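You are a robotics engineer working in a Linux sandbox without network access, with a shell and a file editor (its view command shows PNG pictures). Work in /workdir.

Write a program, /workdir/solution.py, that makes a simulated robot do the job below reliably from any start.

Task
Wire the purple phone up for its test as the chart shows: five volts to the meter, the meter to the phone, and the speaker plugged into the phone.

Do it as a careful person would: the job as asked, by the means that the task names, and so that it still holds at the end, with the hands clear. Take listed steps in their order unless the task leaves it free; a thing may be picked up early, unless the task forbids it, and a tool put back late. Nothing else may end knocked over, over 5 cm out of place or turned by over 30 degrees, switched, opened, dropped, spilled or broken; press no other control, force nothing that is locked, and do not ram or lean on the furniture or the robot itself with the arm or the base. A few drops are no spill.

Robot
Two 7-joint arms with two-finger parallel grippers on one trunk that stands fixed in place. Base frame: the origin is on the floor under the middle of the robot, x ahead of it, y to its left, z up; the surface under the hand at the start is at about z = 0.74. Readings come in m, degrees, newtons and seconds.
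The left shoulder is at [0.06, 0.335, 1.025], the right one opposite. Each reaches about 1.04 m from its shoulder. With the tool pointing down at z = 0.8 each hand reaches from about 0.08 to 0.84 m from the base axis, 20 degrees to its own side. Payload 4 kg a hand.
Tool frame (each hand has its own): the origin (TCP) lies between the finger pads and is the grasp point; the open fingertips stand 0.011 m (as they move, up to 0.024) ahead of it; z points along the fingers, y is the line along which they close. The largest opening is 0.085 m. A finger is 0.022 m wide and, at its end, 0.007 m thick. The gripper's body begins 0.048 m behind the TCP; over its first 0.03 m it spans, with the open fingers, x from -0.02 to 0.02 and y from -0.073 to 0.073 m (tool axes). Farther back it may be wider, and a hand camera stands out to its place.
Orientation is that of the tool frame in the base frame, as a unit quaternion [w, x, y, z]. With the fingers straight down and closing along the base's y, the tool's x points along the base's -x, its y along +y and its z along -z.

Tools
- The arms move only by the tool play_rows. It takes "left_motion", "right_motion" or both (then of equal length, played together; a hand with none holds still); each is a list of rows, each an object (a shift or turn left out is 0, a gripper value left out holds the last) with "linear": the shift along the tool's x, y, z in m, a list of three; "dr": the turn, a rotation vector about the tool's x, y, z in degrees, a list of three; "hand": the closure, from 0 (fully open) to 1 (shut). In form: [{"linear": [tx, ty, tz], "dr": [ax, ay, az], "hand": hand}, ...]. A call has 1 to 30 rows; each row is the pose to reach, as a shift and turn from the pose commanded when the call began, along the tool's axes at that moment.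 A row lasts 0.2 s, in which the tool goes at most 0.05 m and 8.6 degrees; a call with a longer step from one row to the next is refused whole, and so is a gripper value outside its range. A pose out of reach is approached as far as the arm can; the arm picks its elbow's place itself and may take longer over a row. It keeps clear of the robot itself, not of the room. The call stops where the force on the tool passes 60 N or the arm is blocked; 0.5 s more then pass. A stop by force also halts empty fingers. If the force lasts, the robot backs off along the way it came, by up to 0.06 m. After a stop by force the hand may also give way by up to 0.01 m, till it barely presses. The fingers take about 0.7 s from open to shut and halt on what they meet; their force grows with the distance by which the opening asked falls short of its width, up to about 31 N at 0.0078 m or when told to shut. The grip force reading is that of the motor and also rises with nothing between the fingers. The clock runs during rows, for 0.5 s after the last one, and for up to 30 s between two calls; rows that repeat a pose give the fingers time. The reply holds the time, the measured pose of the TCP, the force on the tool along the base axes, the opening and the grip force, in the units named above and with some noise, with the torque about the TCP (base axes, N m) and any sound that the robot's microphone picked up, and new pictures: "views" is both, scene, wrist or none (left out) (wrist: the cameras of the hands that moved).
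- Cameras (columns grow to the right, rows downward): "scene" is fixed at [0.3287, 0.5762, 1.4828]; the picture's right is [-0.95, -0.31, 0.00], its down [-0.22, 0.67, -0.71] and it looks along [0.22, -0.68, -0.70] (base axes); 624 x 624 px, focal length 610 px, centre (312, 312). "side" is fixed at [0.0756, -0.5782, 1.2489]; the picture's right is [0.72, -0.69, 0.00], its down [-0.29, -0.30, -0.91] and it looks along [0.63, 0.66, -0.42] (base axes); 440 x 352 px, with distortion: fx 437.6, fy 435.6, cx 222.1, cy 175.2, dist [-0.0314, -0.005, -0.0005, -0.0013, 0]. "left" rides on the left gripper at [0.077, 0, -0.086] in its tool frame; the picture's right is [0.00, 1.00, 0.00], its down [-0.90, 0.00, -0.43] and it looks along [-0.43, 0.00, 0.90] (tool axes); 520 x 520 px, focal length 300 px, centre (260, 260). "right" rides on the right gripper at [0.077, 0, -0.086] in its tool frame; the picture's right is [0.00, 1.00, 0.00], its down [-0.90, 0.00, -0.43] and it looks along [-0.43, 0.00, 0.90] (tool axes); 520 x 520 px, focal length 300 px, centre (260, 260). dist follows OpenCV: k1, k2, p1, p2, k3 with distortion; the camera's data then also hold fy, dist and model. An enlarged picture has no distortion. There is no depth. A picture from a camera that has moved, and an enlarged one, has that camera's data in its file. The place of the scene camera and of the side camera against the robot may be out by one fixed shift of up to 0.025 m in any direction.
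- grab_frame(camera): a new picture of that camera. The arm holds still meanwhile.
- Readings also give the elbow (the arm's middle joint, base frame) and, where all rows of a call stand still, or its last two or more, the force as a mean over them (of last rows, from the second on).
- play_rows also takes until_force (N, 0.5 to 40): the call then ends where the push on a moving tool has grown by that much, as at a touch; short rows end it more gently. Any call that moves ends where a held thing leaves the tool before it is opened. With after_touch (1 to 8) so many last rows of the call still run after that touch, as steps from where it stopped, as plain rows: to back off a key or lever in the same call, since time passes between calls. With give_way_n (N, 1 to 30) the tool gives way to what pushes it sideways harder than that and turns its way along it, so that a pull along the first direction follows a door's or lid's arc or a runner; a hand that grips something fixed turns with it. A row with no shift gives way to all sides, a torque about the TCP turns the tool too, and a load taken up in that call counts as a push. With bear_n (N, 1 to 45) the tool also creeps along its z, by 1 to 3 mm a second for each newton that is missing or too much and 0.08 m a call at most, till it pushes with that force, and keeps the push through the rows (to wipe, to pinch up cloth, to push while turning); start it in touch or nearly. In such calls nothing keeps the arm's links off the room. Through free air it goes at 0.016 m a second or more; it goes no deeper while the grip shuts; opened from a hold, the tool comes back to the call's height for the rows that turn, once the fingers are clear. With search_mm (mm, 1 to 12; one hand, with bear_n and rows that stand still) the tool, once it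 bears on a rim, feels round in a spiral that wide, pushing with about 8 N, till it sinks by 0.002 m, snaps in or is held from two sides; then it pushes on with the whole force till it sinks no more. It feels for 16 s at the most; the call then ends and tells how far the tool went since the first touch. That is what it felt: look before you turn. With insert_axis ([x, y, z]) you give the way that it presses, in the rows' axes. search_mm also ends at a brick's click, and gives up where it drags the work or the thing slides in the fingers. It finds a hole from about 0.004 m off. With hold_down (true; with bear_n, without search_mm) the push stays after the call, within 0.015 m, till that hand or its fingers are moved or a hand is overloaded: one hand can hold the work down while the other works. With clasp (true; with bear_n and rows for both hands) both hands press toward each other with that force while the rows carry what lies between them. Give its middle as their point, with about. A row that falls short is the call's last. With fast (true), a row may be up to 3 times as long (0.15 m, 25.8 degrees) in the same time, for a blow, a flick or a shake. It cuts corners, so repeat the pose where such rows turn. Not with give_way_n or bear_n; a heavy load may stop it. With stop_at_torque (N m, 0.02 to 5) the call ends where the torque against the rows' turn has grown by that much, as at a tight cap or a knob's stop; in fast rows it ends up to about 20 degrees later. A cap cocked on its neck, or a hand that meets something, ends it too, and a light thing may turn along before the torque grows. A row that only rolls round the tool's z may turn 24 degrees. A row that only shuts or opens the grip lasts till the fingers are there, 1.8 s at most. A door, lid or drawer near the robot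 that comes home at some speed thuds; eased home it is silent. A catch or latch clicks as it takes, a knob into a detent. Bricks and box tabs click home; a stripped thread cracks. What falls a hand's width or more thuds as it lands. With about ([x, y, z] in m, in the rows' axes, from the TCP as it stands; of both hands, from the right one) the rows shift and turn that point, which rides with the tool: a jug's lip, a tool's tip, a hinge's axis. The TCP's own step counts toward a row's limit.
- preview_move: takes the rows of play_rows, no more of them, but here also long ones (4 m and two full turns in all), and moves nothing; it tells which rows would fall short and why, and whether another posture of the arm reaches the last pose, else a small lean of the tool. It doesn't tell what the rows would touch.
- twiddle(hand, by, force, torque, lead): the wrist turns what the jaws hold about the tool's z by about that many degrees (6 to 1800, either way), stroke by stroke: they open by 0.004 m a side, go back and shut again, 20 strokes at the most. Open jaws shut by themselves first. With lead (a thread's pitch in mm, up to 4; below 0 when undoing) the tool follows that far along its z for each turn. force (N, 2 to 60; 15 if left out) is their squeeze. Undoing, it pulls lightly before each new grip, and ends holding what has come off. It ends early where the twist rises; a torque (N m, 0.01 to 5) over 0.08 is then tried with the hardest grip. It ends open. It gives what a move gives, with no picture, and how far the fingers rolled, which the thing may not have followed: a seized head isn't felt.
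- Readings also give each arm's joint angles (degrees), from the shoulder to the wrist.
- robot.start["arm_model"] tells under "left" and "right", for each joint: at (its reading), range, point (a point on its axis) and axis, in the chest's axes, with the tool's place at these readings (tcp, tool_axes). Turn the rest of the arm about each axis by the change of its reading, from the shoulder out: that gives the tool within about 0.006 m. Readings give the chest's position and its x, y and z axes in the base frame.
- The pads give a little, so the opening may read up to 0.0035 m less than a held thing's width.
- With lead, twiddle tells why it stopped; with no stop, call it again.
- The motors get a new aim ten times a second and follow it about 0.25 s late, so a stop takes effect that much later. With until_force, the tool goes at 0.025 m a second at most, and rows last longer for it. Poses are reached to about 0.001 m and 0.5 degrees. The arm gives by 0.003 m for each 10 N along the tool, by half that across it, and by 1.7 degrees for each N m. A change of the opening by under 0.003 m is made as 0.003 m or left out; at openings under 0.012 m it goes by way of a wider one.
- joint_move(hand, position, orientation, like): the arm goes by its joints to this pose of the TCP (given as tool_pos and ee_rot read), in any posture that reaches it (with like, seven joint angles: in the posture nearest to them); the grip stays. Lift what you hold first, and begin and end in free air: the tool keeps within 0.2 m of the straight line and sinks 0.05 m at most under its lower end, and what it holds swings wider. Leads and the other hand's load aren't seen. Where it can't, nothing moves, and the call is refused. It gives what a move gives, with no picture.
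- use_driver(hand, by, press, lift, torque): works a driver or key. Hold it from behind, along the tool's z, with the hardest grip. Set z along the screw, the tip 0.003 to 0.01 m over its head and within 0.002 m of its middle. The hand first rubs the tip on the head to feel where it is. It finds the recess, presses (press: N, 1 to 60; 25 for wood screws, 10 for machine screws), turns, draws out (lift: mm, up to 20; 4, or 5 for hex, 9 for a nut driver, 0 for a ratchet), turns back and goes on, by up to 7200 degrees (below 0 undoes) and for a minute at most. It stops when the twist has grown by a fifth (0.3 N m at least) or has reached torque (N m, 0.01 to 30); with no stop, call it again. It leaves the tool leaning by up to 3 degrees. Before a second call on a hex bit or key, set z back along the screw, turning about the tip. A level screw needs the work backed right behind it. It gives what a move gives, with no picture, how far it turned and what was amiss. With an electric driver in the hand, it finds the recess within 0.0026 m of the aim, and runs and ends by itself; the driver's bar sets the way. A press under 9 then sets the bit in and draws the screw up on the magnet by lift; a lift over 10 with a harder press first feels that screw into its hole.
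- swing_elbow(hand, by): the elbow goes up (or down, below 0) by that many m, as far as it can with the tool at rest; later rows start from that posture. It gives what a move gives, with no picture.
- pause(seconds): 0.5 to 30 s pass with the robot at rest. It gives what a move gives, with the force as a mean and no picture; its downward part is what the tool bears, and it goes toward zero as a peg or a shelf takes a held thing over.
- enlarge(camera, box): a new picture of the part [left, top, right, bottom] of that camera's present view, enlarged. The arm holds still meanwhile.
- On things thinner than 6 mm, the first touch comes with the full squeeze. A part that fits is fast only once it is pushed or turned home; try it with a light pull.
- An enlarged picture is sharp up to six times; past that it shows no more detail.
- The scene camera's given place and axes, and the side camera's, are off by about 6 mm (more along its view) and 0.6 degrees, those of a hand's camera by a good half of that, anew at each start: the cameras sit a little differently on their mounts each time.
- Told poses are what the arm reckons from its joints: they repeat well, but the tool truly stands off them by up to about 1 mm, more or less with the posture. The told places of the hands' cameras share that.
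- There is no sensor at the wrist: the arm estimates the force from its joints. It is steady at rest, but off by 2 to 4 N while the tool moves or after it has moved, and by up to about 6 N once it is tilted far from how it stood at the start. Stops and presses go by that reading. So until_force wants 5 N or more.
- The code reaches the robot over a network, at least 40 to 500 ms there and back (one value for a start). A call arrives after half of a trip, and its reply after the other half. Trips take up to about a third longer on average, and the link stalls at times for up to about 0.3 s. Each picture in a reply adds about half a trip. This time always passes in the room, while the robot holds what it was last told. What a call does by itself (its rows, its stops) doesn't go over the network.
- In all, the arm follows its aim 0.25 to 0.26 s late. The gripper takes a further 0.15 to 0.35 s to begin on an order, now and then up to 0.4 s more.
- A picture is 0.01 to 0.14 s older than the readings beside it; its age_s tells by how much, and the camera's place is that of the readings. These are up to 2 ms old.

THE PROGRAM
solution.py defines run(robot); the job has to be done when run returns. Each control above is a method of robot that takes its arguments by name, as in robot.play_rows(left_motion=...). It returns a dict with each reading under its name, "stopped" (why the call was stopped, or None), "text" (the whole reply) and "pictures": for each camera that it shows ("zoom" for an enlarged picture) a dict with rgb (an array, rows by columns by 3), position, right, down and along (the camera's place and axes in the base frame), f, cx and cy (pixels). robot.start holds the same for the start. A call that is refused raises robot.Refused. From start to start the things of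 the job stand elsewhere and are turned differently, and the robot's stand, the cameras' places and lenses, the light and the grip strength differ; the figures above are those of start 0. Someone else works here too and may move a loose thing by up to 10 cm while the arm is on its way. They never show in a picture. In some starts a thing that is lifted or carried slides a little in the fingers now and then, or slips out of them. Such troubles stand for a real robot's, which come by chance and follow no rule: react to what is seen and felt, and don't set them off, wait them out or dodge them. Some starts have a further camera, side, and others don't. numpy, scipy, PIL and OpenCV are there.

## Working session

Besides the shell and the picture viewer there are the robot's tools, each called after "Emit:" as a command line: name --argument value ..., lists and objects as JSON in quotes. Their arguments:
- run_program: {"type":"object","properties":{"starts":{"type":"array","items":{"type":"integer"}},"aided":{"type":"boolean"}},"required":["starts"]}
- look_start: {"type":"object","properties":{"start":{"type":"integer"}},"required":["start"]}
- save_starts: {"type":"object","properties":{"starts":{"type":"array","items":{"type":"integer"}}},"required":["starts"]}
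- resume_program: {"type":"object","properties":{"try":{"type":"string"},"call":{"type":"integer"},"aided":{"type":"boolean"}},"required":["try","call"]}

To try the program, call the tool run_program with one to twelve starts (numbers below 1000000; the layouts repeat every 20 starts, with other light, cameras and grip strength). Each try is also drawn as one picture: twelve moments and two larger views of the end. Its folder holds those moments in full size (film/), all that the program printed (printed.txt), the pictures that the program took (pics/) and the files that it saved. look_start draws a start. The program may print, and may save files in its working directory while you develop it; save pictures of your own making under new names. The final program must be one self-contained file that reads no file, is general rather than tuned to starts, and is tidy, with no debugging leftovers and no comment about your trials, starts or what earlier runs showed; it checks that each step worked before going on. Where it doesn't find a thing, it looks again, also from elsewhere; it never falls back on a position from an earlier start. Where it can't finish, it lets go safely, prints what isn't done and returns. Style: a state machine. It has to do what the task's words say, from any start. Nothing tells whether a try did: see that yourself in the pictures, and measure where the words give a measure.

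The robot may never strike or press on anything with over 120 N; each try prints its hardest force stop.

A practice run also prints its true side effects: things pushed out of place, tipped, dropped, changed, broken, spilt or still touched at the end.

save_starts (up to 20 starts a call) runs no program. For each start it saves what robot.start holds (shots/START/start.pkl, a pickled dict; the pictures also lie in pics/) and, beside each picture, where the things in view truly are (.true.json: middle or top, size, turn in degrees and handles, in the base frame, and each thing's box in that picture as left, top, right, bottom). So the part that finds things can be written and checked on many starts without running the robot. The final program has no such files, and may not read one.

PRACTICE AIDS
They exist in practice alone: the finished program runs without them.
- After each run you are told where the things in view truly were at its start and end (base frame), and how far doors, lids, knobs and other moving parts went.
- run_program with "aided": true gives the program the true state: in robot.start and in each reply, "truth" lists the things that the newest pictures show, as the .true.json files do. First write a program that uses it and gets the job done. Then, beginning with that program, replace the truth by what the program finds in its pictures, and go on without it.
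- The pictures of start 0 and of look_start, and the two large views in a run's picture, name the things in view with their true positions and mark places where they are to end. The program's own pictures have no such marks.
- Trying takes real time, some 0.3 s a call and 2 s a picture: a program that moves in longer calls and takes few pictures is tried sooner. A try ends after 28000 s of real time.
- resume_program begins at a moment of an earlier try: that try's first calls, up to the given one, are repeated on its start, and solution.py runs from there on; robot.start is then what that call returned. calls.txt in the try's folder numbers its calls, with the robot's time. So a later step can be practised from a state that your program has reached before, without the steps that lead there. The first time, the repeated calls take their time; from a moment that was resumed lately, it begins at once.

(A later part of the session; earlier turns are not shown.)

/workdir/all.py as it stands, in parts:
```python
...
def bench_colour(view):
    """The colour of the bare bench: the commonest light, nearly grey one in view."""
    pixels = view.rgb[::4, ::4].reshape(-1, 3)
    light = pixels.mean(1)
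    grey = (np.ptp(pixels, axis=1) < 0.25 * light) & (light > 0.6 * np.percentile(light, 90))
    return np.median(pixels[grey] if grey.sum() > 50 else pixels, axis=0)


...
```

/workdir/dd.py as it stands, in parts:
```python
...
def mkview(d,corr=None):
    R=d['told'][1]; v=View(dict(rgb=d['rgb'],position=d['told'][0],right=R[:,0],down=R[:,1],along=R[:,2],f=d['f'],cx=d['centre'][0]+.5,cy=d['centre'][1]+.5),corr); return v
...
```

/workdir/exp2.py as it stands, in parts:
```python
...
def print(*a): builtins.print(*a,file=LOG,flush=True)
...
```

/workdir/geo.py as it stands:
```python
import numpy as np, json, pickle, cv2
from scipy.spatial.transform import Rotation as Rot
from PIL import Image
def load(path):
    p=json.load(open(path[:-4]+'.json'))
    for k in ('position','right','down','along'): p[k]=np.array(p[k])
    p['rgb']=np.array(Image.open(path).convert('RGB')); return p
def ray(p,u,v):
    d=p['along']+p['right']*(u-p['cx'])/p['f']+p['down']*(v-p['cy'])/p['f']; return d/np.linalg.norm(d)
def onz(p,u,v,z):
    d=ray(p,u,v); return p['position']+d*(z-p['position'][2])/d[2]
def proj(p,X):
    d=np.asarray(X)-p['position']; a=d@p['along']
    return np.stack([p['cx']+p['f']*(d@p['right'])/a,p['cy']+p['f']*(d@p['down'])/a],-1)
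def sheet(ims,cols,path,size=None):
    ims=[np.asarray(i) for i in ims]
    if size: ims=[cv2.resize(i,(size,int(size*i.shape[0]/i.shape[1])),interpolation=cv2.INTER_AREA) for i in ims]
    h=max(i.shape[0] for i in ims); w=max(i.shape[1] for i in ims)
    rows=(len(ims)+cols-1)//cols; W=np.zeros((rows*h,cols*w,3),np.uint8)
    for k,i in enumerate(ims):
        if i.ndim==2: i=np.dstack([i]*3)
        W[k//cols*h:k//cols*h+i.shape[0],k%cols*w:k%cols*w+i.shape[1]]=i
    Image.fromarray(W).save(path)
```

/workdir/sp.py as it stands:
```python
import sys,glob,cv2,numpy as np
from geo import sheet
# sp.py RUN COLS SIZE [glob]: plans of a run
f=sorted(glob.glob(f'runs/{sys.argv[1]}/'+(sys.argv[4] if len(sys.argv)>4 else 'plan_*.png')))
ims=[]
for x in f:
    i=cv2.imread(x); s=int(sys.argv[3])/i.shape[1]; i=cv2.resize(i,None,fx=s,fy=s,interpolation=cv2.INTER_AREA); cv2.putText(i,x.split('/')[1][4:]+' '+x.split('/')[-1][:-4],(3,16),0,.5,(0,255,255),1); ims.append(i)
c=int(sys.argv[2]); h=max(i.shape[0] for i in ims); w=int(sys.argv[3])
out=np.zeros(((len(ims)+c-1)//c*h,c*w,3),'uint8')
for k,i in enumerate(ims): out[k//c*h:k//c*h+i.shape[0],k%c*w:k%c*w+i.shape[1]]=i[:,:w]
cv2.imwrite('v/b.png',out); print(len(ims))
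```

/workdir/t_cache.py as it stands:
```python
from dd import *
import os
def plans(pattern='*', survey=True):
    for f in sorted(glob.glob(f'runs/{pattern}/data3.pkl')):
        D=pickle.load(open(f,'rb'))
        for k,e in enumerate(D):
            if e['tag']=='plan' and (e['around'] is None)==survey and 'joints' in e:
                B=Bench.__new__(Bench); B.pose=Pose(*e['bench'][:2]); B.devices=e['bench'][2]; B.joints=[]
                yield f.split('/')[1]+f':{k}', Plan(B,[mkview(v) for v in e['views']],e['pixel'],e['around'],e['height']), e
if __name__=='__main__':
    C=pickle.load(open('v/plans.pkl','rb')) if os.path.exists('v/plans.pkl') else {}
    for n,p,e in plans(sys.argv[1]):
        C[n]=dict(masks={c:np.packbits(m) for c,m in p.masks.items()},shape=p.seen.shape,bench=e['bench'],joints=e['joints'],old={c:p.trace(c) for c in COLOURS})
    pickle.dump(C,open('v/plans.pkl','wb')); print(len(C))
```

Emit:
run_program --starts '[80,85,87,88,90,91,92,94]' --aided true

```text
start 80: the program ran to its end; ended at 323 s after 235 calls; force stops 0; side effects: none; picture: runs/021_start80/film.png
truly, at the start (base frame, m): red lead middle [0.48, 0.266, 0.742]; red barrel plug middle [0.572, 0.259, 0.745], turned -128.0 degrees; red barrel plug middle [0.511, 0.179, 0.745], turned -128.0 degrees; white lead middle [0.44, 0.044, 0.742]; wide white plug middle [0.533, 0.02, 0.744], turned -138.0 degrees; narrow white plug middle [0.454, -0.049, 0.744], turned -138.0 degrees; green lead middle [0.447, -0.169, 0.743]; green jack plug middle [0.478, -0.103, 0.745], turned -94.0 degrees; yellow foam pad middle [0.355, -0.336, 0.744], turned -99.0 degrees; silver pressure plate middle [0.518, -0.367, 0.745], turned -101.0 degrees; green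 rubber bed middle [0.338, -0.43, 0.744], turned -103.0 degrees
truly, at the end (base frame, m): red lead middle [0.541, 0.137, 0.774]; red barrel plug middle [0.626, 0.168, 0.782], turned -101.0 degrees; red barrel plug middle [0.609, 0.077, 0.782], turned -100.0 degrees; white lead middle [0.512, -0.008, 0.773]; wide white plug middle [0.6, 0.03, 0.781], turned -101.0 degrees; narrow white plug middle [0.578, -0.076, 0.782], turned -101.0 degrees; green lead middle [0.489, -0.147, 0.757]; green jack plug middle [0.576, -0.107, 0.782], turned -101.0 degrees; yellow foam pad middle [0.355, -0.336, 0.744], turned -99.0 degrees; green rubber bed middle [0.338, -0.43, 0.744], turned -103.0 degrees; silver pressure plate middle [0.518, -0.367, 0.745], turned -101.0 degrees; gold phone body middle [0.5, -0.46, 0.744], turned -100.0 degrees; screen press middle [0.404, -0.564, 0.775], turned -101.0 degrees; white touch screen middle [0.45, -0.697, 0.755], turned -102.0 degrees
scrambled at 128
All five plugs are home.

start 85: the program ran to its end; ended at 585 s after 332 calls; force stops 0; side effects: none; picture: runs/021_start85/film.png
truly, at the start (base frame, m): red lead middle [0.438, 0.234, 0.742]; red barrel plug middle [0.528, 0.252, 0.745], turned -112.0 degrees; red barrel plug middle [0.492, 0.159, 0.745], turned -112.0 degrees; white lead middle [0.452, 0.04, 0.742]; wide white plug middle [0.519, 0.109, 0.744], turned -77.0 degrees; narrow white plug middle [0.541, 0.006, 0.744], turned -77.0 degrees; green lead middle [0.459, -0.112, 0.743]; green jack plug middle [0.507, -0.048, 0.745], turned -101.0 degrees; yellow foam pad middle [0.366, -0.305, 0.744], turned -95.0 degrees; silver pressure plate middle [0.529, -0.325, 0.745], turned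 -97.0 degrees
truly, at the end (base frame, m): red lead middle [0.517, 0.18, 0.773]; red barrel plug middle [0.6, 0.217, 0.782], turned -97.0 degrees; red barrel plug middle [0.589, 0.126, 0.782], turned -97.0 degrees; white lead middle [0.464, 0.078, 0.756]; wide white plug middle [0.583, 0.078, 0.782], turned -97.0 degrees; narrow white plug middle [0.461, -0.005, 0.744], turned -128.0 degrees; green lead middle [0.438, -0.127, 0.743]; green jack plug middle [0.44, -0.026, 0.745], turned -63.0 degrees; green rubber bed middle [0.354, -0.4, 0.744], turned -99.0 degrees; yellow foam pad middle [0.366, -0.305, 0.744], turned -95.0 degrees; screen press middle [0.43, -0.529, 0.775], turned -97.0 degrees; gold phone body middle [0.518, -0.419, 0.744], turned -96.0 degrees; silver pressure plate middle [0.529, -0.325, 0.745], turned -97.0 degrees; white touch screen middle [0.485, -0.659, 0.755], turned -98.0 degrees; screen mat middle [0.485, -0.659, 0.747], turned -97.0 degrees
scrambled at 140
Setback: no way to take the white lead was seen.
Setback: no way to take the white lead was seen.
Setback: no way to take the white lead was seen.
Setback: no way to take the white lead was seen.
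Setback: no way to take the white lead was seen.
Setback: no way to take the white lead was seen.
Setback: no way to take the white lead was seen.
Setback: no way to take the white lead was seen.
Setback: no way to take the white lead was seen.
Setback: no way to take the white lead was seen.
Not done: white lead to the phone's USB; speaker's lead to the phone's jack.

start 87: the program ran to its end; ended at 539 s after 321 calls; force stops 0; side effects: none; picture: runs/021_start87/film.png
truly, at the start (base frame, m): red lead middle [0.444, 0.074, 0.742]; red barrel plug middle [0.467, 0.164, 0.745], turned -47.0 degrees; red barrel plug middle [0.535, 0.09, 0.745], turned -47.0 degrees; white lead middle [0.602, -0.15, 0.742]; wide white plug middle [0.645, -0.065, 0.744], turned -60.0 degrees; narrow white plug middle [0.696, -0.156, 0.744], turned -60.0 degrees; green lead middle [0.571, -0.22, 0.744]; green jack plug middle [0.597, -0.151, 0.745], turned -84.0 degrees; yellow foam pad middle [0.542, -0.423, 0.744], turned -76.0 degrees
truly, at the end (base frame, m): red lead middle [0.534, 0.086, 0.773]; red barrel plug middle [0.601, 0.146, 0.782], turned -79.0 degrees; red barrel plug middle [0.62, 0.056, 0.782], turned -78.0 degrees; white lead middle [0.563, -0.061, 0.773]; wide white plug middle [0.629, 0.009, 0.782], turned -78.0 degrees; narrow white plug middle [0.649, -0.098, 0.782], turned -78.0 degrees; green lead middle [0.594, -0.196, 0.756]; green jack plug middle [0.659, -0.127, 0.782], turned -78.0 degrees; yellow foam pad middle [0.542, -0.423, 0.744], turned -76.0 degrees; green rubber bed middle [0.561, -0.516, 0.744], turned -80.0 degrees
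scrambled at 150
All five plugs are home.

start 88: the program ran to its end; ended at 599 s after 333 calls; force stops 0; side effects: none; picture: runs/021_start88/film.png
truly, at the start (base frame, m): red lead middle [0.598, 0.2, 0.742]; red barrel plug middle [0.669, 0.26, 0.745], turned -83.0 degrees; red barrel plug middle [0.681, 0.16, 0.745], turned -83.0 degrees; white lead middle [0.537, 0.082, 0.742]; wide white plug middle [0.632, 0.083, 0.744], turned -123.0 degrees; narrow white plug middle [0.574, -0.005, 0.744], turned -123.0 degrees; green lead middle [0.559, -0.153, 0.743]; green jack plug middle [0.617, -0.099, 0.745], turned -106.0 degrees; yellow foam pad middle [0.45, -0.338, 0.744], turned -99.0 degrees
truly, at the end (base frame, m): red lead middle [0.636, 0.138, 0.772]; red barrel plug middle [0.72, 0.167, 0.782], turned -101.0 degrees; red barrel plug middle [0.703, 0.076, 0.782], turned -101.0 degrees; white lead middle [0.658, -0.053, 0.786]; wide white plug middle [0.693, 0.028, 0.782], turned -98.0 degrees; narrow white plug middle [0.672, -0.079, 0.782], turned -96.0 degrees; green lead middle [0.583, -0.148, 0.754]; green jack plug middle [0.668, -0.107, 0.782], turned -102.0 degrees; green rubber bed middle [0.433, -0.431, 0.744], turned -103.0 degrees; yellow foam pad middle [0.45, -0.338, 0.744], turned -99.0 degrees; screen press middle [0.499, -0.566, 0.775], turned -101.0 degrees; gold phone body middle [0.595, -0.462, 0.744], turned -100.0 degrees; silver pressure plate middle [0.612, -0.369, 0.745], turned -101.0 degrees
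scrambled at 161
All five plugs are home.

start 90: the program ran to its end; ended at 328 s after 224 calls; force stops 0; side effects: none; picture: runs/021_start90/film.png
truly, at the start (base frame, m): red lead middle [0.42, 0.082, 0.742]; red barrel plug middle [0.5, 0.127, 0.745], turned -93.0 degrees; red barrel plug middle [0.494, 0.027, 0.745], turned -93.0 degrees; white lead middle [0.516, 0.079, 0.742]; wide white plug middle [0.608, 0.11, 0.744], turned -105.0 degrees; narrow white plug middle [0.579, 0.009, 0.744], turned -105.0 degrees; green lead middle [0.503, -0.159, 0.743]; green jack plug middle [0.527, -0.09, 0.745], turned -97.0 degrees; yellow foam pad middle [0.421, -0.338, 0.744], turned -96.0 degrees; silver pressure plate middle [0.584, -0.36, 0.745], turned -98.0 degrees
truly, at the end (base frame, m): red lead middle [0.582, 0.145, 0.774]; red barrel plug middle [0.665, 0.18, 0.782], turned -98.0 degrees; red barrel plug middle [0.652, 0.088, 0.782], turned -98.0 degrees; white lead middle [0.559, -0.004, 0.774]; wide white plug middle [0.646, 0.041, 0.782], turned -98.0 degrees; narrow white plug middle [0.63, -0.067, 0.782], turned -98.0 degrees; green lead middle [0.544, -0.142, 0.757]; green jack plug middle [0.629, -0.097, 0.782], turned -98.0 degrees; green rubber bed middle [0.408, -0.432, 0.744], turned -100.0 degrees; yellow foam pad middle [0.421, -0.338, 0.744], turned -96.0 degrees; screen press middle [0.48, -0.563, 0.775], turned -98.0 degrees; gold phone body middle [0.571, -0.455, 0.744], turned -97.0 degrees; silver pressure plate middle [0.584, -0.36, 0.745], turned -98.0 degrees
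scrambled at 111
All five plugs are home.

start 91: the program ran to its end; ended at 329 s after 225 calls; force stops 0; side effects: none; picture: runs/021_start91/film.png
truly, at the start (base frame, m): red lead middle [0.378, 0.04, 0.742]; red barrel plug middle [0.409, 0.127, 0.745], turned -52.0 degrees; red barrel plug middle [0.471, 0.048, 0.745], turned -52.0 degrees; white lead middle [0.53, -0.053, 0.742]; wide white plug middle [0.58, 0.028, 0.744], turned -65.0 degrees; narrow white plug middle [0.623, -0.068, 0.744], turned -65.0 degrees; green lead middle [0.626, -0.192, 0.743]; green jack plug middle [0.598, -0.133, 0.745], turned -57.0 degrees
truly, at the end (base frame, m): red lead middle [0.485, 0.099, 0.774]; red barrel plug middle [0.525, 0.179, 0.782], turned -57.0 degrees; red barrel plug middle [0.575, 0.102, 0.782], turned -57.0 degrees; white lead middle [0.566, -0.028, 0.774]; wide white plug middle [0.601, 0.062, 0.782], turned -57.0 degrees; narrow white plug middle [0.66, -0.03, 0.782], turned -57.0 degrees; green lead middle [0.644, -0.143, 0.757]; green jack plug middle [0.679, -0.053, 0.782], turned -57.0 degrees
scrambled at 102
All five plugs are home.

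start 92: the program ran to its end; ended at 758 s after 418 calls; force stops 0; side effects: none; picture: runs/021_start92/film.png
truly, at the start (base frame, m): red lead middle [0.407, 0.183, 0.742]; red barrel plug middle [0.499, 0.173, 0.745], turned -129.0 degrees; red barrel plug middle [0.436, 0.095, 0.745], turned -129.0 degrees; white lead middle [0.366, -0.01, 0.742]; wide white plug middle [0.458, 0.018, 0.744], turned -107.0 degrees; narrow white plug middle [0.426, -0.082, 0.744], turned -107.0 degrees; green lead middle [0.409, -0.26, 0.743]; green jack plug middle [0.447, -0.218, 0.745], turned -98.0 degrees; yellow foam pad middle [0.321, -0.411, 0.744], turned -96.0 degrees; silver pressure plate middle [0.484, -0.435, 0.745], turned -98.0 degrees
truly, at the end (base frame, m): red lead middle [0.487, 0.07, 0.773]; red barrel plug middle [0.571, 0.104, 0.782], turned -98.0 degrees; red barrel plug middle [0.557, 0.013, 0.782], turned -98.0 degrees; white lead middle [0.464, -0.078, 0.774]; wide white plug middle [0.55, -0.035, 0.782], turned -98.0 degrees; narrow white plug middle [0.533, -0.142, 0.782], turned -98.0 degrees; green lead middle [0.448, -0.214, 0.757]; green jack plug middle [0.532, -0.172, 0.782], turned -98.0 degrees; yellow foam pad middle [0.321, -0.411, 0.744], turned -96.0 degrees; green rubber bed middle [0.307, -0.505, 0.744], turned -100.0 degrees; silver pressure plate middle [0.484, -0.435, 0.745], turned -98.0 degrees; gold phone body middle [0.47, -0.529, 0.744], turned -97.0 degrees; screen press middle [0.379, -0.637, 0.775], turned -98.0 degrees
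scrambled at 158
All five plugs are home.

start 94: the program ran to its end; ended at 415 s after 201 calls; force stops 0; side effects: none; picture: runs/021_start94/film.png
truly, at the start (base frame, m): red lead middle [0.325, 0.261, 0.742]; red barrel plug middle [0.406, 0.305, 0.745], turned -94.0 degrees; red barrel plug middle [0.398, 0.205, 0.745], turned -94.0 degrees; white lead middle [0.364, 0.058, 0.742]; wide white plug middle [0.434, 0.123, 0.744], turned -80.0 degrees; narrow white plug middle [0.451, 0.02, 0.744], turned -80.0 degrees; green lead middle [0.473, -0.128, 0.743]; green jack plug middle [0.485, -0.07, 0.745], turned -82.0 degrees
truly, at the end (base frame, m): red lead middle [0.41, 0.102, 0.781]; red barrel plug middle [0.384, 0.048, 0.747], turned 21.0 degrees; red barrel plug middle [0.514, 0.165, 0.782], turned -75.0 degrees; white lead middle [0.384, 0.021, 0.742]; wide white plug middle [0.47, 0.062, 0.744], turned -93.0 degrees; narrow white plug middle [0.457, -0.014, 0.744], turned -77.0 degrees; green lead middle [0.473, -0.128, 0.743]; green jack plug middle [0.485, -0.07, 0.745], turned -82.0 degrees; yellow foam pad middle [0.457, -0.316, 0.744], turned -74.0 degrees; green rubber bed middle [0.479, -0.408, 0.744], turned -78.0 degrees; screen press middle [0.595, -0.503, 0.775], turned -76.0 degrees; silver pressure plate middle [0.617, -0.277, 0.745], turned -76.0 degrees; gold phone body middle [0.64, -0.369, 0.744], turned -75.0 degrees
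Setback: the right arm stopped in row 8 (right hand): the force on the tool changed by as much as was asked (hand on the other arm); the commanded pose now lies on the row's line, as far along as the tool got.
scrambled at 134
Setback: the red lead isn't where it was seen.
Setback: the right arm fell short of its aim.
Setback: the right arm fell short of its aim.
Setback: the right arm stopped in row 3 (right hand): the arm was blocked; the commanded pose is now the measured one.
Setback: the right arm fell short of its aim.
Setback: the fingers don't hold the red lead as meant: they are 0.0 mm apart.
Setback: the fingers don't hold the red lead as meant: they are 0.0 mm apart.
Setback: the red lead isn't where it was seen.
Setback: the fingers don't hold the red lead as meant: they are 0.0 mm apart.
Setback: the fingers don't hold the red lead as meant: they are 0.0 mm apart.
Not done: red lead to the supply's 5 V; white lead to the meter's OUT; white lead to the phone's USB; speaker's lead to the phone's jack.
```

```bash
cd /workdir && grep -v '   push\|  rest\|^refined\|^heights\| try \|^way' runs/021_start94/log.txt | sed 's/array(//g; s/\])/]/g; s/  */ /g' | cut -c1-190; python3 sp.py '021_start94' 5 320
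```

```text
--- prepare 0.0
--- find_sockets 20.8
--- survey_scramble 53.9
relay white 86 168 left 20 14 [-226. -47.] [-259. 56.] 115 104
--- relay 57.0
touch -0.23 True [-0.4 -0.5 -1.1]
grip 0.002 45.3
--- survey_scramble 90.5
relay red 80 159 right 0 24 [-212. 173.] [-227. -19.] -87 -44
--- relay 95.4
touch -0.44 True [-0.3 -1.5 0.9]
grip 0.0032 44.6
SETBACK the right arm stopped in row 8 (right hand): the force on the tool changed by as much as was asked (hand on the other arm); the commanded pose now lies on the row's line, as far alon
--- recover 122.5
--- survey_scramble 133.5
SCRAMBLED 133.5
relay white 86 167 left 20 4 [-257. 61.] [-221. -91.] 98 107
--- relay 142.5
touch -0.1 True [-0.2 -1. -1.2]
grip 0.0023 45.0
--- survey_scramble 176.8
plugs [('barrel', 0.85, [-152., 149.], 54), ('barrel', 0.62, [-206., 208.], 170)]
--- pick 181.8
touch -0.15 True [ 1.7 -0.4 -0.1]
grip 0.0107 45.0
--- carry 195.9
slid -1.2
--- insert 200.2
 gap barrel 1.0
--- survey_scramble 216.7
plugs [('barrel', 0.75, [-141., 156.], -163)]
relay red 32 105 right 0 15 [-117. 127.] [-163. 110.] -79 -137
--- relay 220.6
SETBACK the red lead isn't where it was seen
--- recover 230.8
--- survey_scramble 230.8
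plugs [('barrel', 0.76, [-142., 155.], -163)]
relay red 29 106 right 0 13 [-116. 129.] [-158. 112.] -87 -144
--- relay 239.9
touch 0.1 True [-0.4 2.3 5.2]
grip 0.0029 43.0
short [ 4.944 9.241 -0.7 ] 0.48664198250070784 [11.8 -1.9 2.8] [ 49.5 61.3 -26.5 63.9 27.3 60.5 -41.6]
SETBACK the right arm fell short of its aim
--- recover 269.9
short [-3.605 -5.098 1.154] 0.3623714564496253 [ 7.7 -1.9 -1.9] [ 49.8 58.9 -26.7 63.3 26.3 63.1 -41.4]
SETBACK the right arm fell short of its aim
--- recover 274.3
--- survey_scramble 274.3
SETBACK the right arm stopped in row 3 (right hand): the arm was blocked; the commanded pose is now the measured one
--- recover 276.8
--- survey_scramble 276.8
short [ 7.468 4.801 -8.323] 0.2624533777192557 [-0.9 0.9 0.7] [ -74.1 53. -131.9 114. 45.9 97.7 130.2]
SETBACK the right arm fell short of its aim
--- recover 281.8
--- survey_scramble 281.8
plugs [('barrel', 0.87, [-168., -60.], -81)]
relay red 32 97 right 0 21 [-135. -22.] [-163. 110.] -132 43
--- relay 284.5
touch 0.0 True [0. 0.3 3.5]
grip 0.0 35.7
SETBACK the fingers don't hold the red lead as meant: they are 0.0 mm apart
--- recover 305.6
--- survey_scramble 308.8
plugs [('barrel', 0.83, [-169., -61.], -80)]
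relay red 44 102 right 0 16 [-121. -25.] [-180. 93.] 51 -107
--- relay 315.0
touch 0.1 True [-1.3 0.8 4.8]
grip 0.0 34.8
SETBACK the fingers don't hold the red lead as meant: they are 0.0 mm apart
--- recover 330.1
--- survey_scramble 333.4
plugs [('barrel', 0.76, [-168., -62.], -81), ('barrel', 0.59, [-179., -22.], 114)]
--- pick 337.1
SETBACK the red lead isn't where it was seen
--- recover 347.9
--- survey_scramble 347.9
plugs [('barrel', 0.87, [-168., -60.], -81)]
relay red 38 100 right 0 19 [-128. -24.] [-173. 103.] 49 -122
--- relay 353.2
touch -0.2 True [0.5 0. 0.9]
grip 0.0 36.4
SETBACK the fingers don't hold the red lead as meant: they are 0.0 mm apart
--- recover 374.8
--- survey_scramble 377.8
plugs [('barrel', 0.78, [-168., -60.], -81)]
relay red 44 102 right 0 17 [-121. -27.] [-180. 93.] 50 -107
--- relay 386.1
touch 0.3 True [1.6 0.6 2. ]
grip 0.0 35.4
SETBACK the fingers don't hold the red lead as meant: they are 0.0 mm apart
--- recover 405.8
--- finish 408.9
--- report 414.6
9
```

View /workdir/v/b.png

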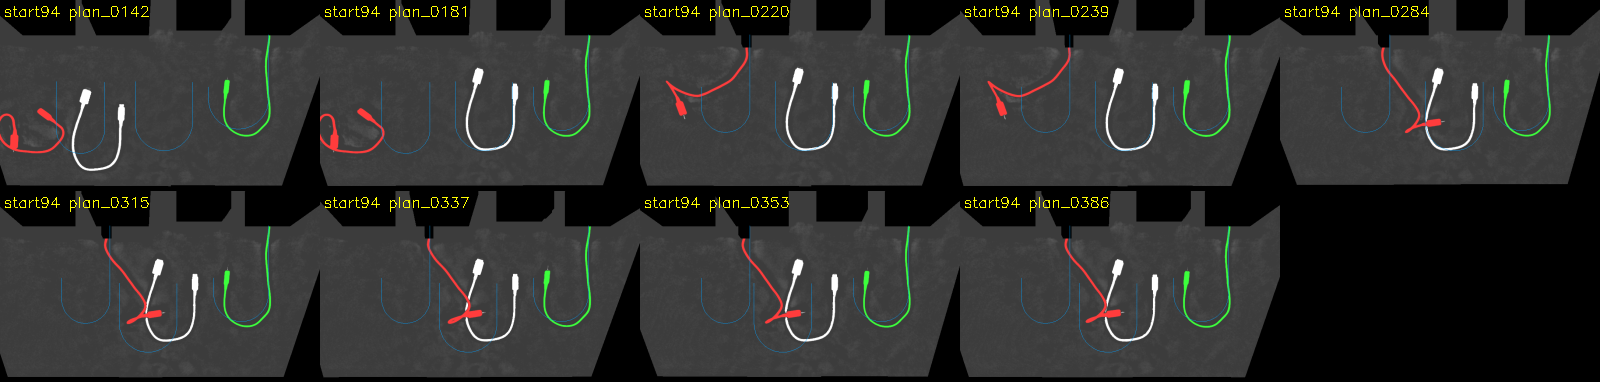

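View /workdir/runs/021_start94/film.png

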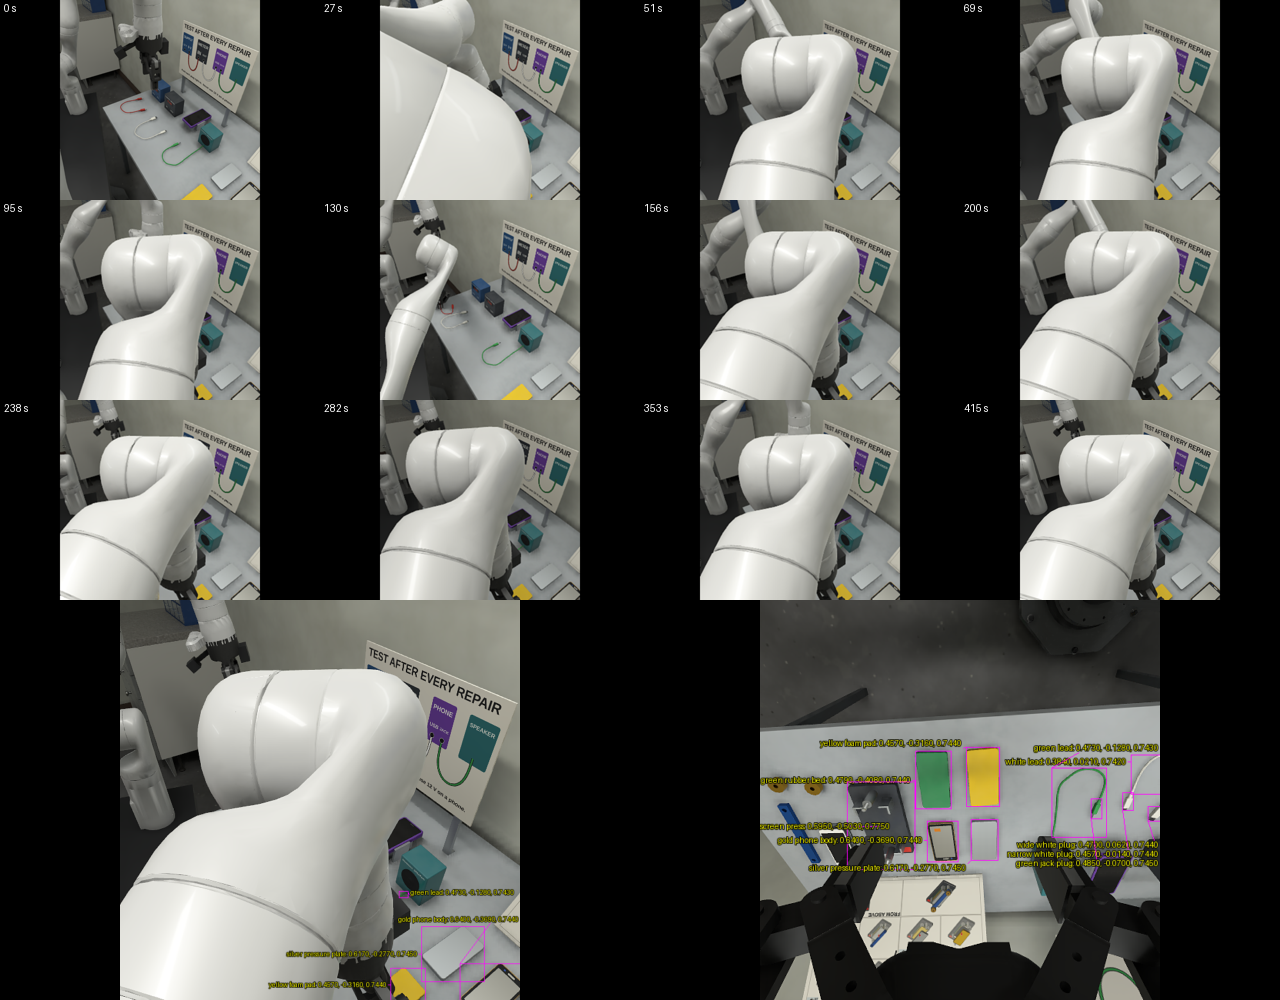

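```bash
cd /workdir && cat > lg2.sh <<'E'
#!/bin/bash
for d in runs/$1; do echo "== $d"; sed -n '/SCRAMBLED/,$p' $d/log.txt | grep -v '   push\|  rest\|^refined\|^heights\| try \|^way\|^touch\|^grip\|^slid\|^--- [cirpf]\|^plugs\|gap' | sed 's/array(//g; s/\])/]/g; s/  */ /g; s/--- survey_scramble /@/; s/\. / /g; s/\.\]/]/g' | cut -c1-90 | tr '\n' ' '; echo; done
E
chmod +x lg2.sh; ./lg2.sh '021_start8[578]'; ./lg2.sh '021_start92'; python3 sp.py '021_start8[58]' 6 300; cp v/b.png v/c.png;  python3 sp.py '021_start92' 6 300
```

```text
== runs/021_start85
SCRAMBLED 140.4 relay white 89 166 left 0 25 [-181 1] [-240 -69] 124 96 @178.9 @213.0 @250.5 @287.3 relay white 123 152 right 0 25 [-149 -102] [-157 -110] -43 -24 @316.4 relay white 123 152 right 0 25 [-152 -100] [-157 -102] -43 -15 @353.5 relay white 122 151 right 0 25 [-155 -100] [-157 -110] -43 -24 @387.1 relay white 122 151 right 0 25 [-154 -99] [-157 -110] -43 -24 @422.9 relay white 123 152 right 0 25 [-151 -103] [-157 -110] -41 -24 @456.8 relay white 123 152 right 0 25 [-151 -103] [-157 -110] -41 -24 @492.6 relay white 123 152 right 0 25 [-152 -102] [-157 -102] -41 -15 @526.3 SETBACK no way to take the white lead was seen @533.9 SETBACK no way to take the white lead was seen @537.5 SETBACK no way to take the white lead was seen @544.3 SETBACK no way to take the white lead was seen @547.2 SETBACK no way to take the white lead was seen @554.0 SETBACK no way to take the white lead was seen @557.8 SETBACK no way to take the white lead was seen @566.1 SETBACK no way to take the white lead was seen @569.0 SETBACK no way to take the white lead was seen @577.5 SETBACK no way to take the white lead was seen 
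== runs/021_start87
SCRAMBLED 149.8 relay white 86 166 left 0 24 [-200 2] [-241 -55] 135 107 @194.4 @232.5 @266.6 relay green 29 172 right 0 25 [-155 -155] [-156 -175] -139 -133 @299.4 @338.5 relay white 123 152 right 0 25 [-145 -103] [-157 -112] -25 -8 @367.9 relay white 123 152 right 0 25 [-149 -102] [-157 -112] -28 -8 @402.0 relay white 123 152 right 0 25 [-150 -103] [-157 -112] -28 -8 @437.3 @476.5 @511.0 
== runs/021_start88
SCRAMBLED 161.1 relay white 83 169 right 0 17 [-252 78] [-201 -106] -128 -103 @207.1 relay red 80 160 left 0 25 [-166 -11] [-226 70] 122 79 @253.6 @293.4 @332.9 @371.9 @414.5 @545.3 
== runs/021_start92
SCRAMBLED 157.8 @197.2 @238.4 relay green 29 172 left 0 25 [-158 -164] [-156 -174] 24 27 @268.6 relay white 83 168 left 0 25 [-188 -14] [-241 -56] 44 79 @305.1 relay green 29 173 left 0 25 [-155 -174] [-156 -174] 24 27 @336.9 relay green 29 173 left 0 25 [-157 -173] [-156 -174] 26 27 @366.2 relay green 29 173 left 0 25 [-156 -173] [-156 -174] 25 27 @394.4 @432.1 relay white 123 152 right 0 25 [-152 -102] [-157 -111] -47 -28 @465.8 relay white 123 152 right 0 25 [-151 -103] [-157 -111] -47 -28 @503.3 relay white 123 152 right 0 25 [-151 -104] [-157 -111] -47 -28 @540.5 relay white 123 152 right 0 25 [-151 -104] [-157 -111] -47 -28 @578.6 relay green 29 173 left 0 25 [-157 -175] [-156 -174] 22 27 @613.9 relay white 123 152 right 0 25 [-151 -104] [-157 -111] -46 -28 @649.3 @691.6 @732.4 
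28
16
```

View /workdir/v/c.png

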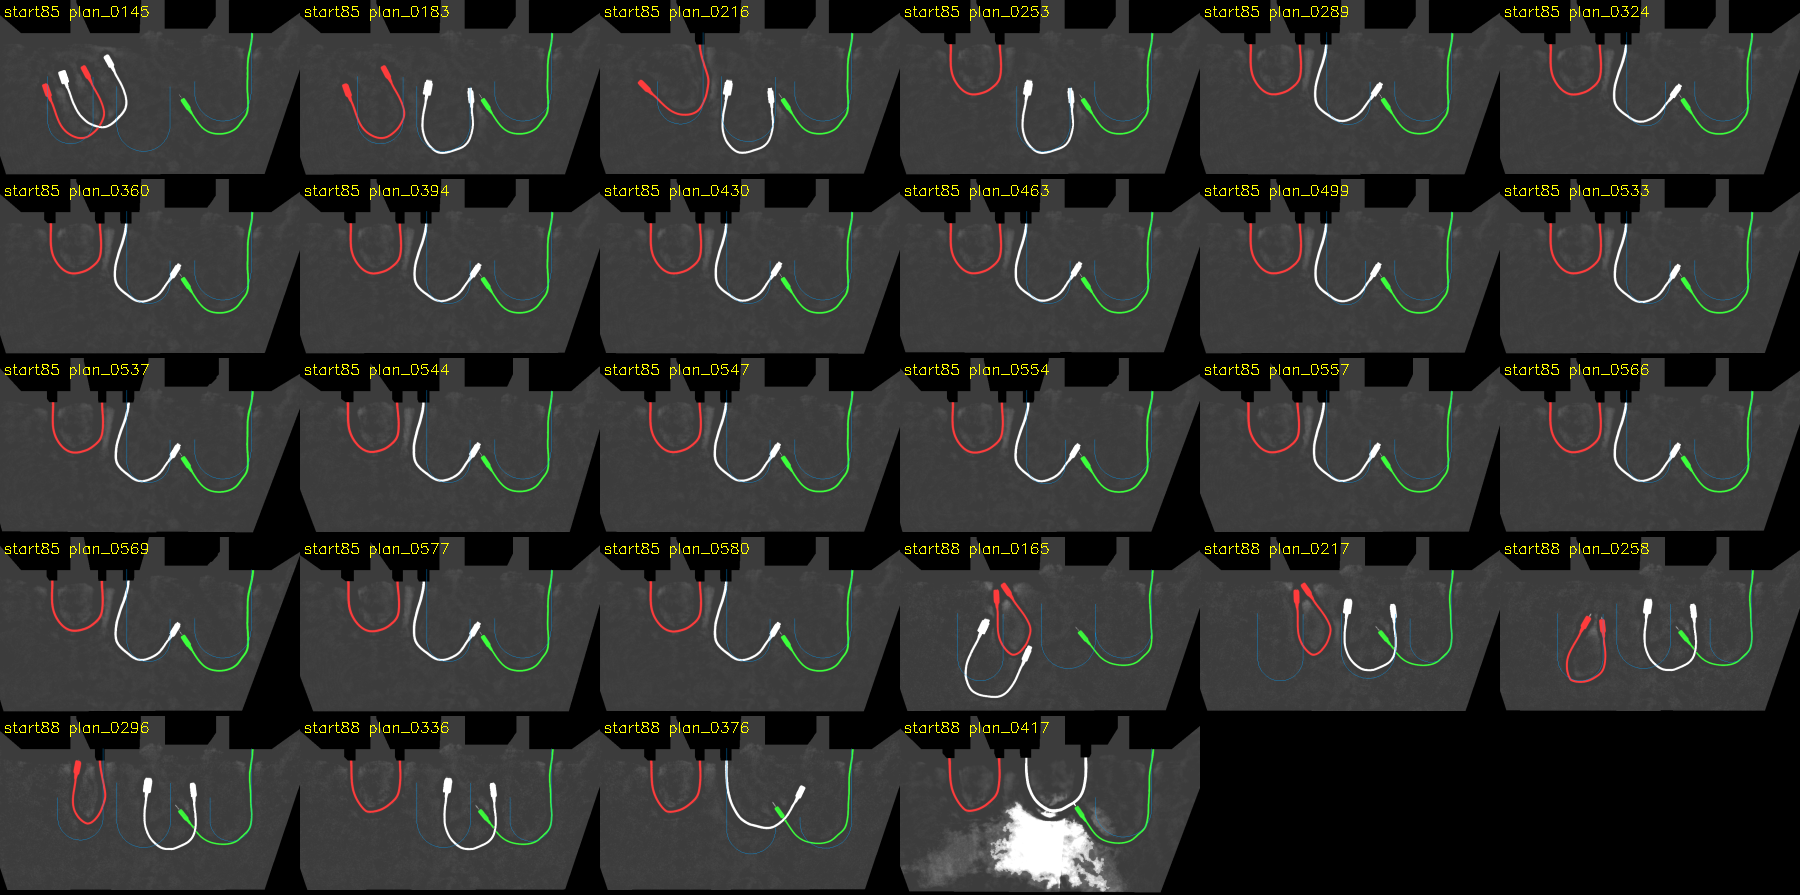

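View /workdir/v/b.png

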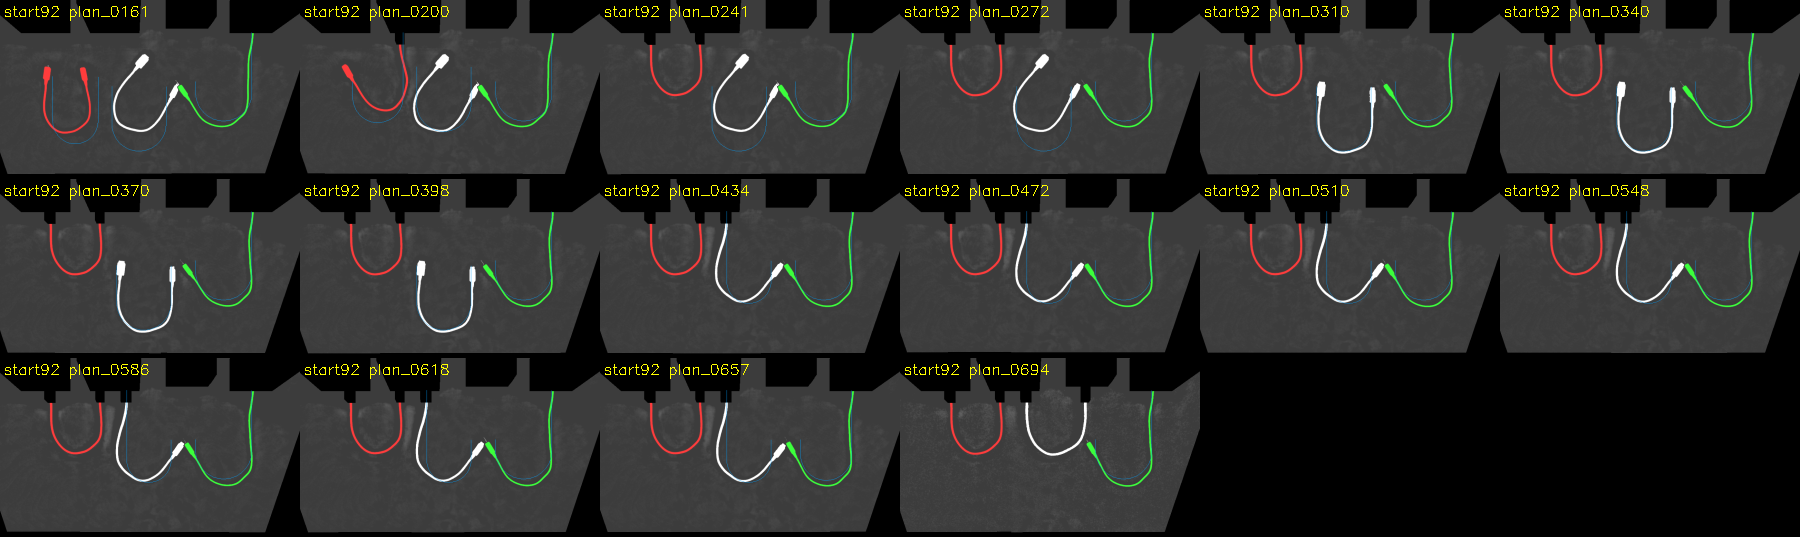

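```bash
cd /workdir && sed -n '/survey_scramble 414/,$p' runs/021_start88/log.txt | sed 's/array(//g; s/\])/]/g; s/  */ /g' | cut -c1-120; ls runs/021_start88/pics | tail -32 | grep png | tr '\n' ' '
```

```text
--- survey_scramble 414.5
plugs [('jack', 0.77, [-129., -131.], 34)]
 try speaker's lead to the phone's jack right 10 4.4 30
--- pick 417.3
refined [0.2 0.9 0. ] 0
touch 0.3 True [-1.3 -1.4 0.2]
grip 0.0097 32.2
--- carry 436.2
slid 0.2
--- insert 439.5
 push 3 0.6 [-0.3 0.8 0.3] False
 push 6 2.5 [ 2.8 0.7 -0.1] False
 push 9 5.6 [ 4.5 0.5 -0.1] False
 push 12 6.5 [ 7.8 0.3 -0.1] False
 push 15 9.0 [ 8.5 0.4 -0.3] False
 push 18 12.6 [ 9.6 0.6 -0.2] False
 push 21 16.8 [11.1 0.3 -0.4] False
 push 24 20.6 [11.4 0.4 -0.2] False
 push 27 25.8 [11.9 0.5 -0.4] False
 push 30 30.4 [12.1 0.5 -0.4] False
 push 33 35.3 [12.5 0.6 -0.8] False
 push 36 37.4 [13.2 0.5 -1.4] False
 push 39 34.5 [18. 0.3 -2.5] False
 rest [ 3.9 0.2 -2. ] [-3.2 -0.7 -3.9]
 gap jack 3.2
grip 0.0097 32.0
 push 3 6.2 [10.8 0.5 -0.1] False
 push 6 12.4 [10.9 0.5 -0.1] False
 push 9 17.3 [10.9 0.5 -0.1] False
 push 12 22.1 [11.3 0.3 -0.3] False
 push 15 25.9 [11.6 0.5 -0.8] False
 push 18 29.9 [12.5 0.7 -1.4] False
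 push 21 32.9 [13.4 0.7 -1.9] False
 push 24 34.4 [14.3 0.8 -2.1] False
 push 27 35.8 [15.1 0.7 -2.9] False
 push 30 35.1 [18.8 0.7 -3.2] False
 rest [ 4.5 0.5 -2.2] [-3.9 -0.6 -0.7]
 gap jack 3.8
grip 0.0097 31.9
 push 3 5.4 [10.2 0.3 0.1] False
 push 6 9.0 [10.3 0.2 0.1] False
 push 9 14.3 [10.3 0.3 0.1] False
 push 12 19.9 [10.8 0.4 -0. ] False
 push 15 25.6 [11.1 0.2 -0. ] False
 push 18 29.3 [11.2 0.3 -0.4] False
 push 21 32.9 [11.7 0.7 -1. ] False
 push 24 35.2 [12.9 0.6 -1.7] False
 push 27 36.2 [16.2 0.6 -2.4] False
 push 30 38.0 [16.3 0.5 -2.4] False
 push 33 39.0 [16.2 0.5 -2.6] False
 push 36 39.2 [16.2 0.5 -2.7] False
 push 39 38.9 [16.2 0.6 -2.7] False
 push 42 39.1 [16.2 0.6 -2.9] False
 rest [ 2.1 0.3 -2. ] [-2.3 -2.1 -0.2]
 gap jack 3.6
grip 0.0097 31.4
 push 3 5.2 [10.5 0.2 0.1] False
 push 6 11.6 [10.5 0.2 0.1] False
 push 9 17.6 [10.4 0.2 0.1] False
 push 12 22.2 [10.9 0.6 -0.1] False
 push 15 28.0 [11.2 0.7 -0.4] False
 push 18 31.6 [11.4 0.8 -1.2] False
 push 21 35.4 [12.3 0.7 -2.1] False
 push 24 32.3 [16.6 0.5 -2.9] True
 rest [ 2.6 0.3 -2.7] [-2.2 1.8 0.7]
--- survey_scramble 545.3
--- inspect 545.3
 gap barrel 0.8
 gap barrel 0.6
 gap wide 0.8
 gap narrow 0.8
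 gap jack 4.0
grip 0.0097 32.2
 push 3 5.0 [10. 0.6 0.2] False
 push 6 10.9 [10. 0.6 0.1] False
 push 9 14.4 [10.3 0.6 0. ] False
 push 12 18.8 [10.8 0.8 0.1] False
 push 15 25.3 [11.2 0.6 -0.4] False
 push 18 28.9 [11.5 0.8 -0.8] False
 push 21 33.0 [12.1 0.9 -1.6] False
 push 24 35.3 [13.3 0.8 -2.3] False
 push 27 34.2 [16.7 0.8 -3.1] False
 rest [ 2.6 0.6 -2.3] [-0.5 -0.6 -2.7]
 gap jack 3.2
--- finish 594.4
--- report 598.3
232_zoom.png 238_zoom.png 252_zoom.png 254_zoom.png 255_zoom.png 257_zoom.png 268_zoom.png 289_zoom.png 307_zoom.png 329_zoom.png 348_zoom.png 351_zoom.png 353_zoom.png 357_zoom.png 359_zoom.png 376_zoom.png 
```

```bash
cd /workdir/runs/021_start88/pics && python3 -c "
import cv2,numpy as np
ims=[cv2.resize(cv2.imread(f'{n}_zoom.png'),(400,400)) for n in (231,232,238,252,289,351,353,376) if cv2.imread(f'{n}_zoom.png') is not None]
ims+=[ims[0]*0]*(-len(ims)%4)
cv2.imwrite('/workdir/v/a.png',np.vstack([np.hstack(ims[k:k+4]) for k in range(0,len(ims),4)]))"; ls | grep png | tail -22 | tr '\n' ' '
```

```text
202_zoom.png 210_zoom.png 223_zoom.png 226_zoom.png 227_zoom.png 228_zoom.png 232_zoom.png 238_zoom.png 252_zoom.png 254_zoom.png 255_zoom.png 257_zoom.png 268_zoom.png 289_zoom.png 307_zoom.png 329_zoom.png 348_zoom.png 351_zoom.png 353_zoom.png 357_zoom.png 359_zoom.png 376_zoom.png [ WARN:0@0.007] global loadsave.cpp:275 findDecoder imread_('231_zoom.png'): can't open/read file: check file path/integrity
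```

View /workdir/v/a.png

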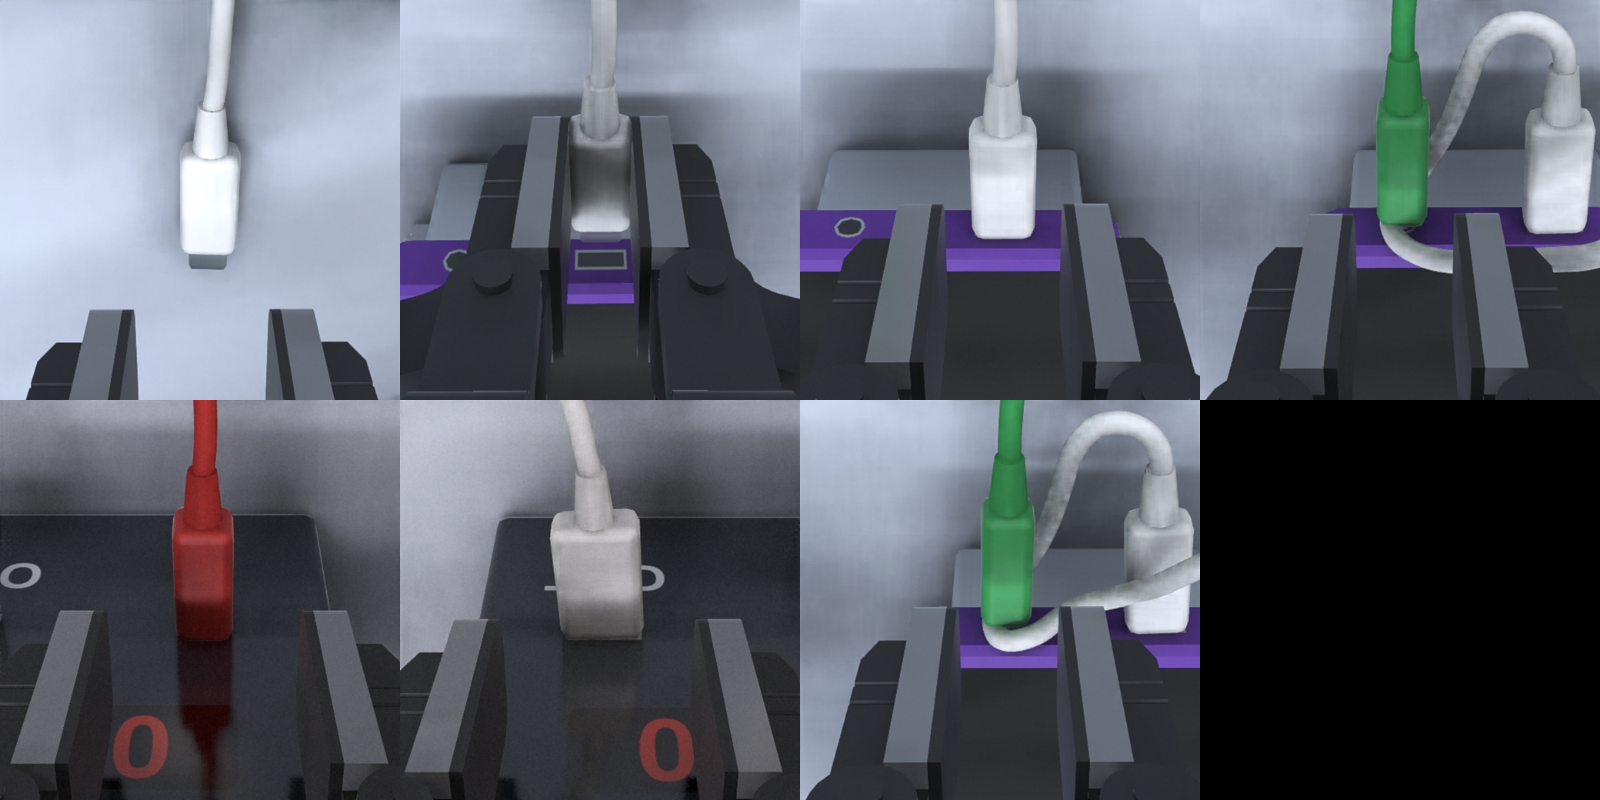

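```bash
cd /workdir && python3 - <<'E'
from t_cache import *
from t_lead import draw
D=pickle.load(open('runs/021_start88/data3.pkl','rb'))
P=[e for e in D if e['tag']=='plan' and e['around'] is None]
ims=[cv2.resize(v['rgb'][::-1,::-1,::-1],(400,400)) for e in P[-2:] for v in e['views']]
print([bench_colour(mkview(v)) for e in P[-2:] for v in e['views']])
cv2.imwrite('v/a.png',np.hstack(ims))
E
```

```text
[array([181., 184., 199.], dtype=float32), array([189., 192., 207.], dtype=float32), array([220., 233., 254.], dtype=float32), array([215., 229., 253.], dtype=float32)]
```

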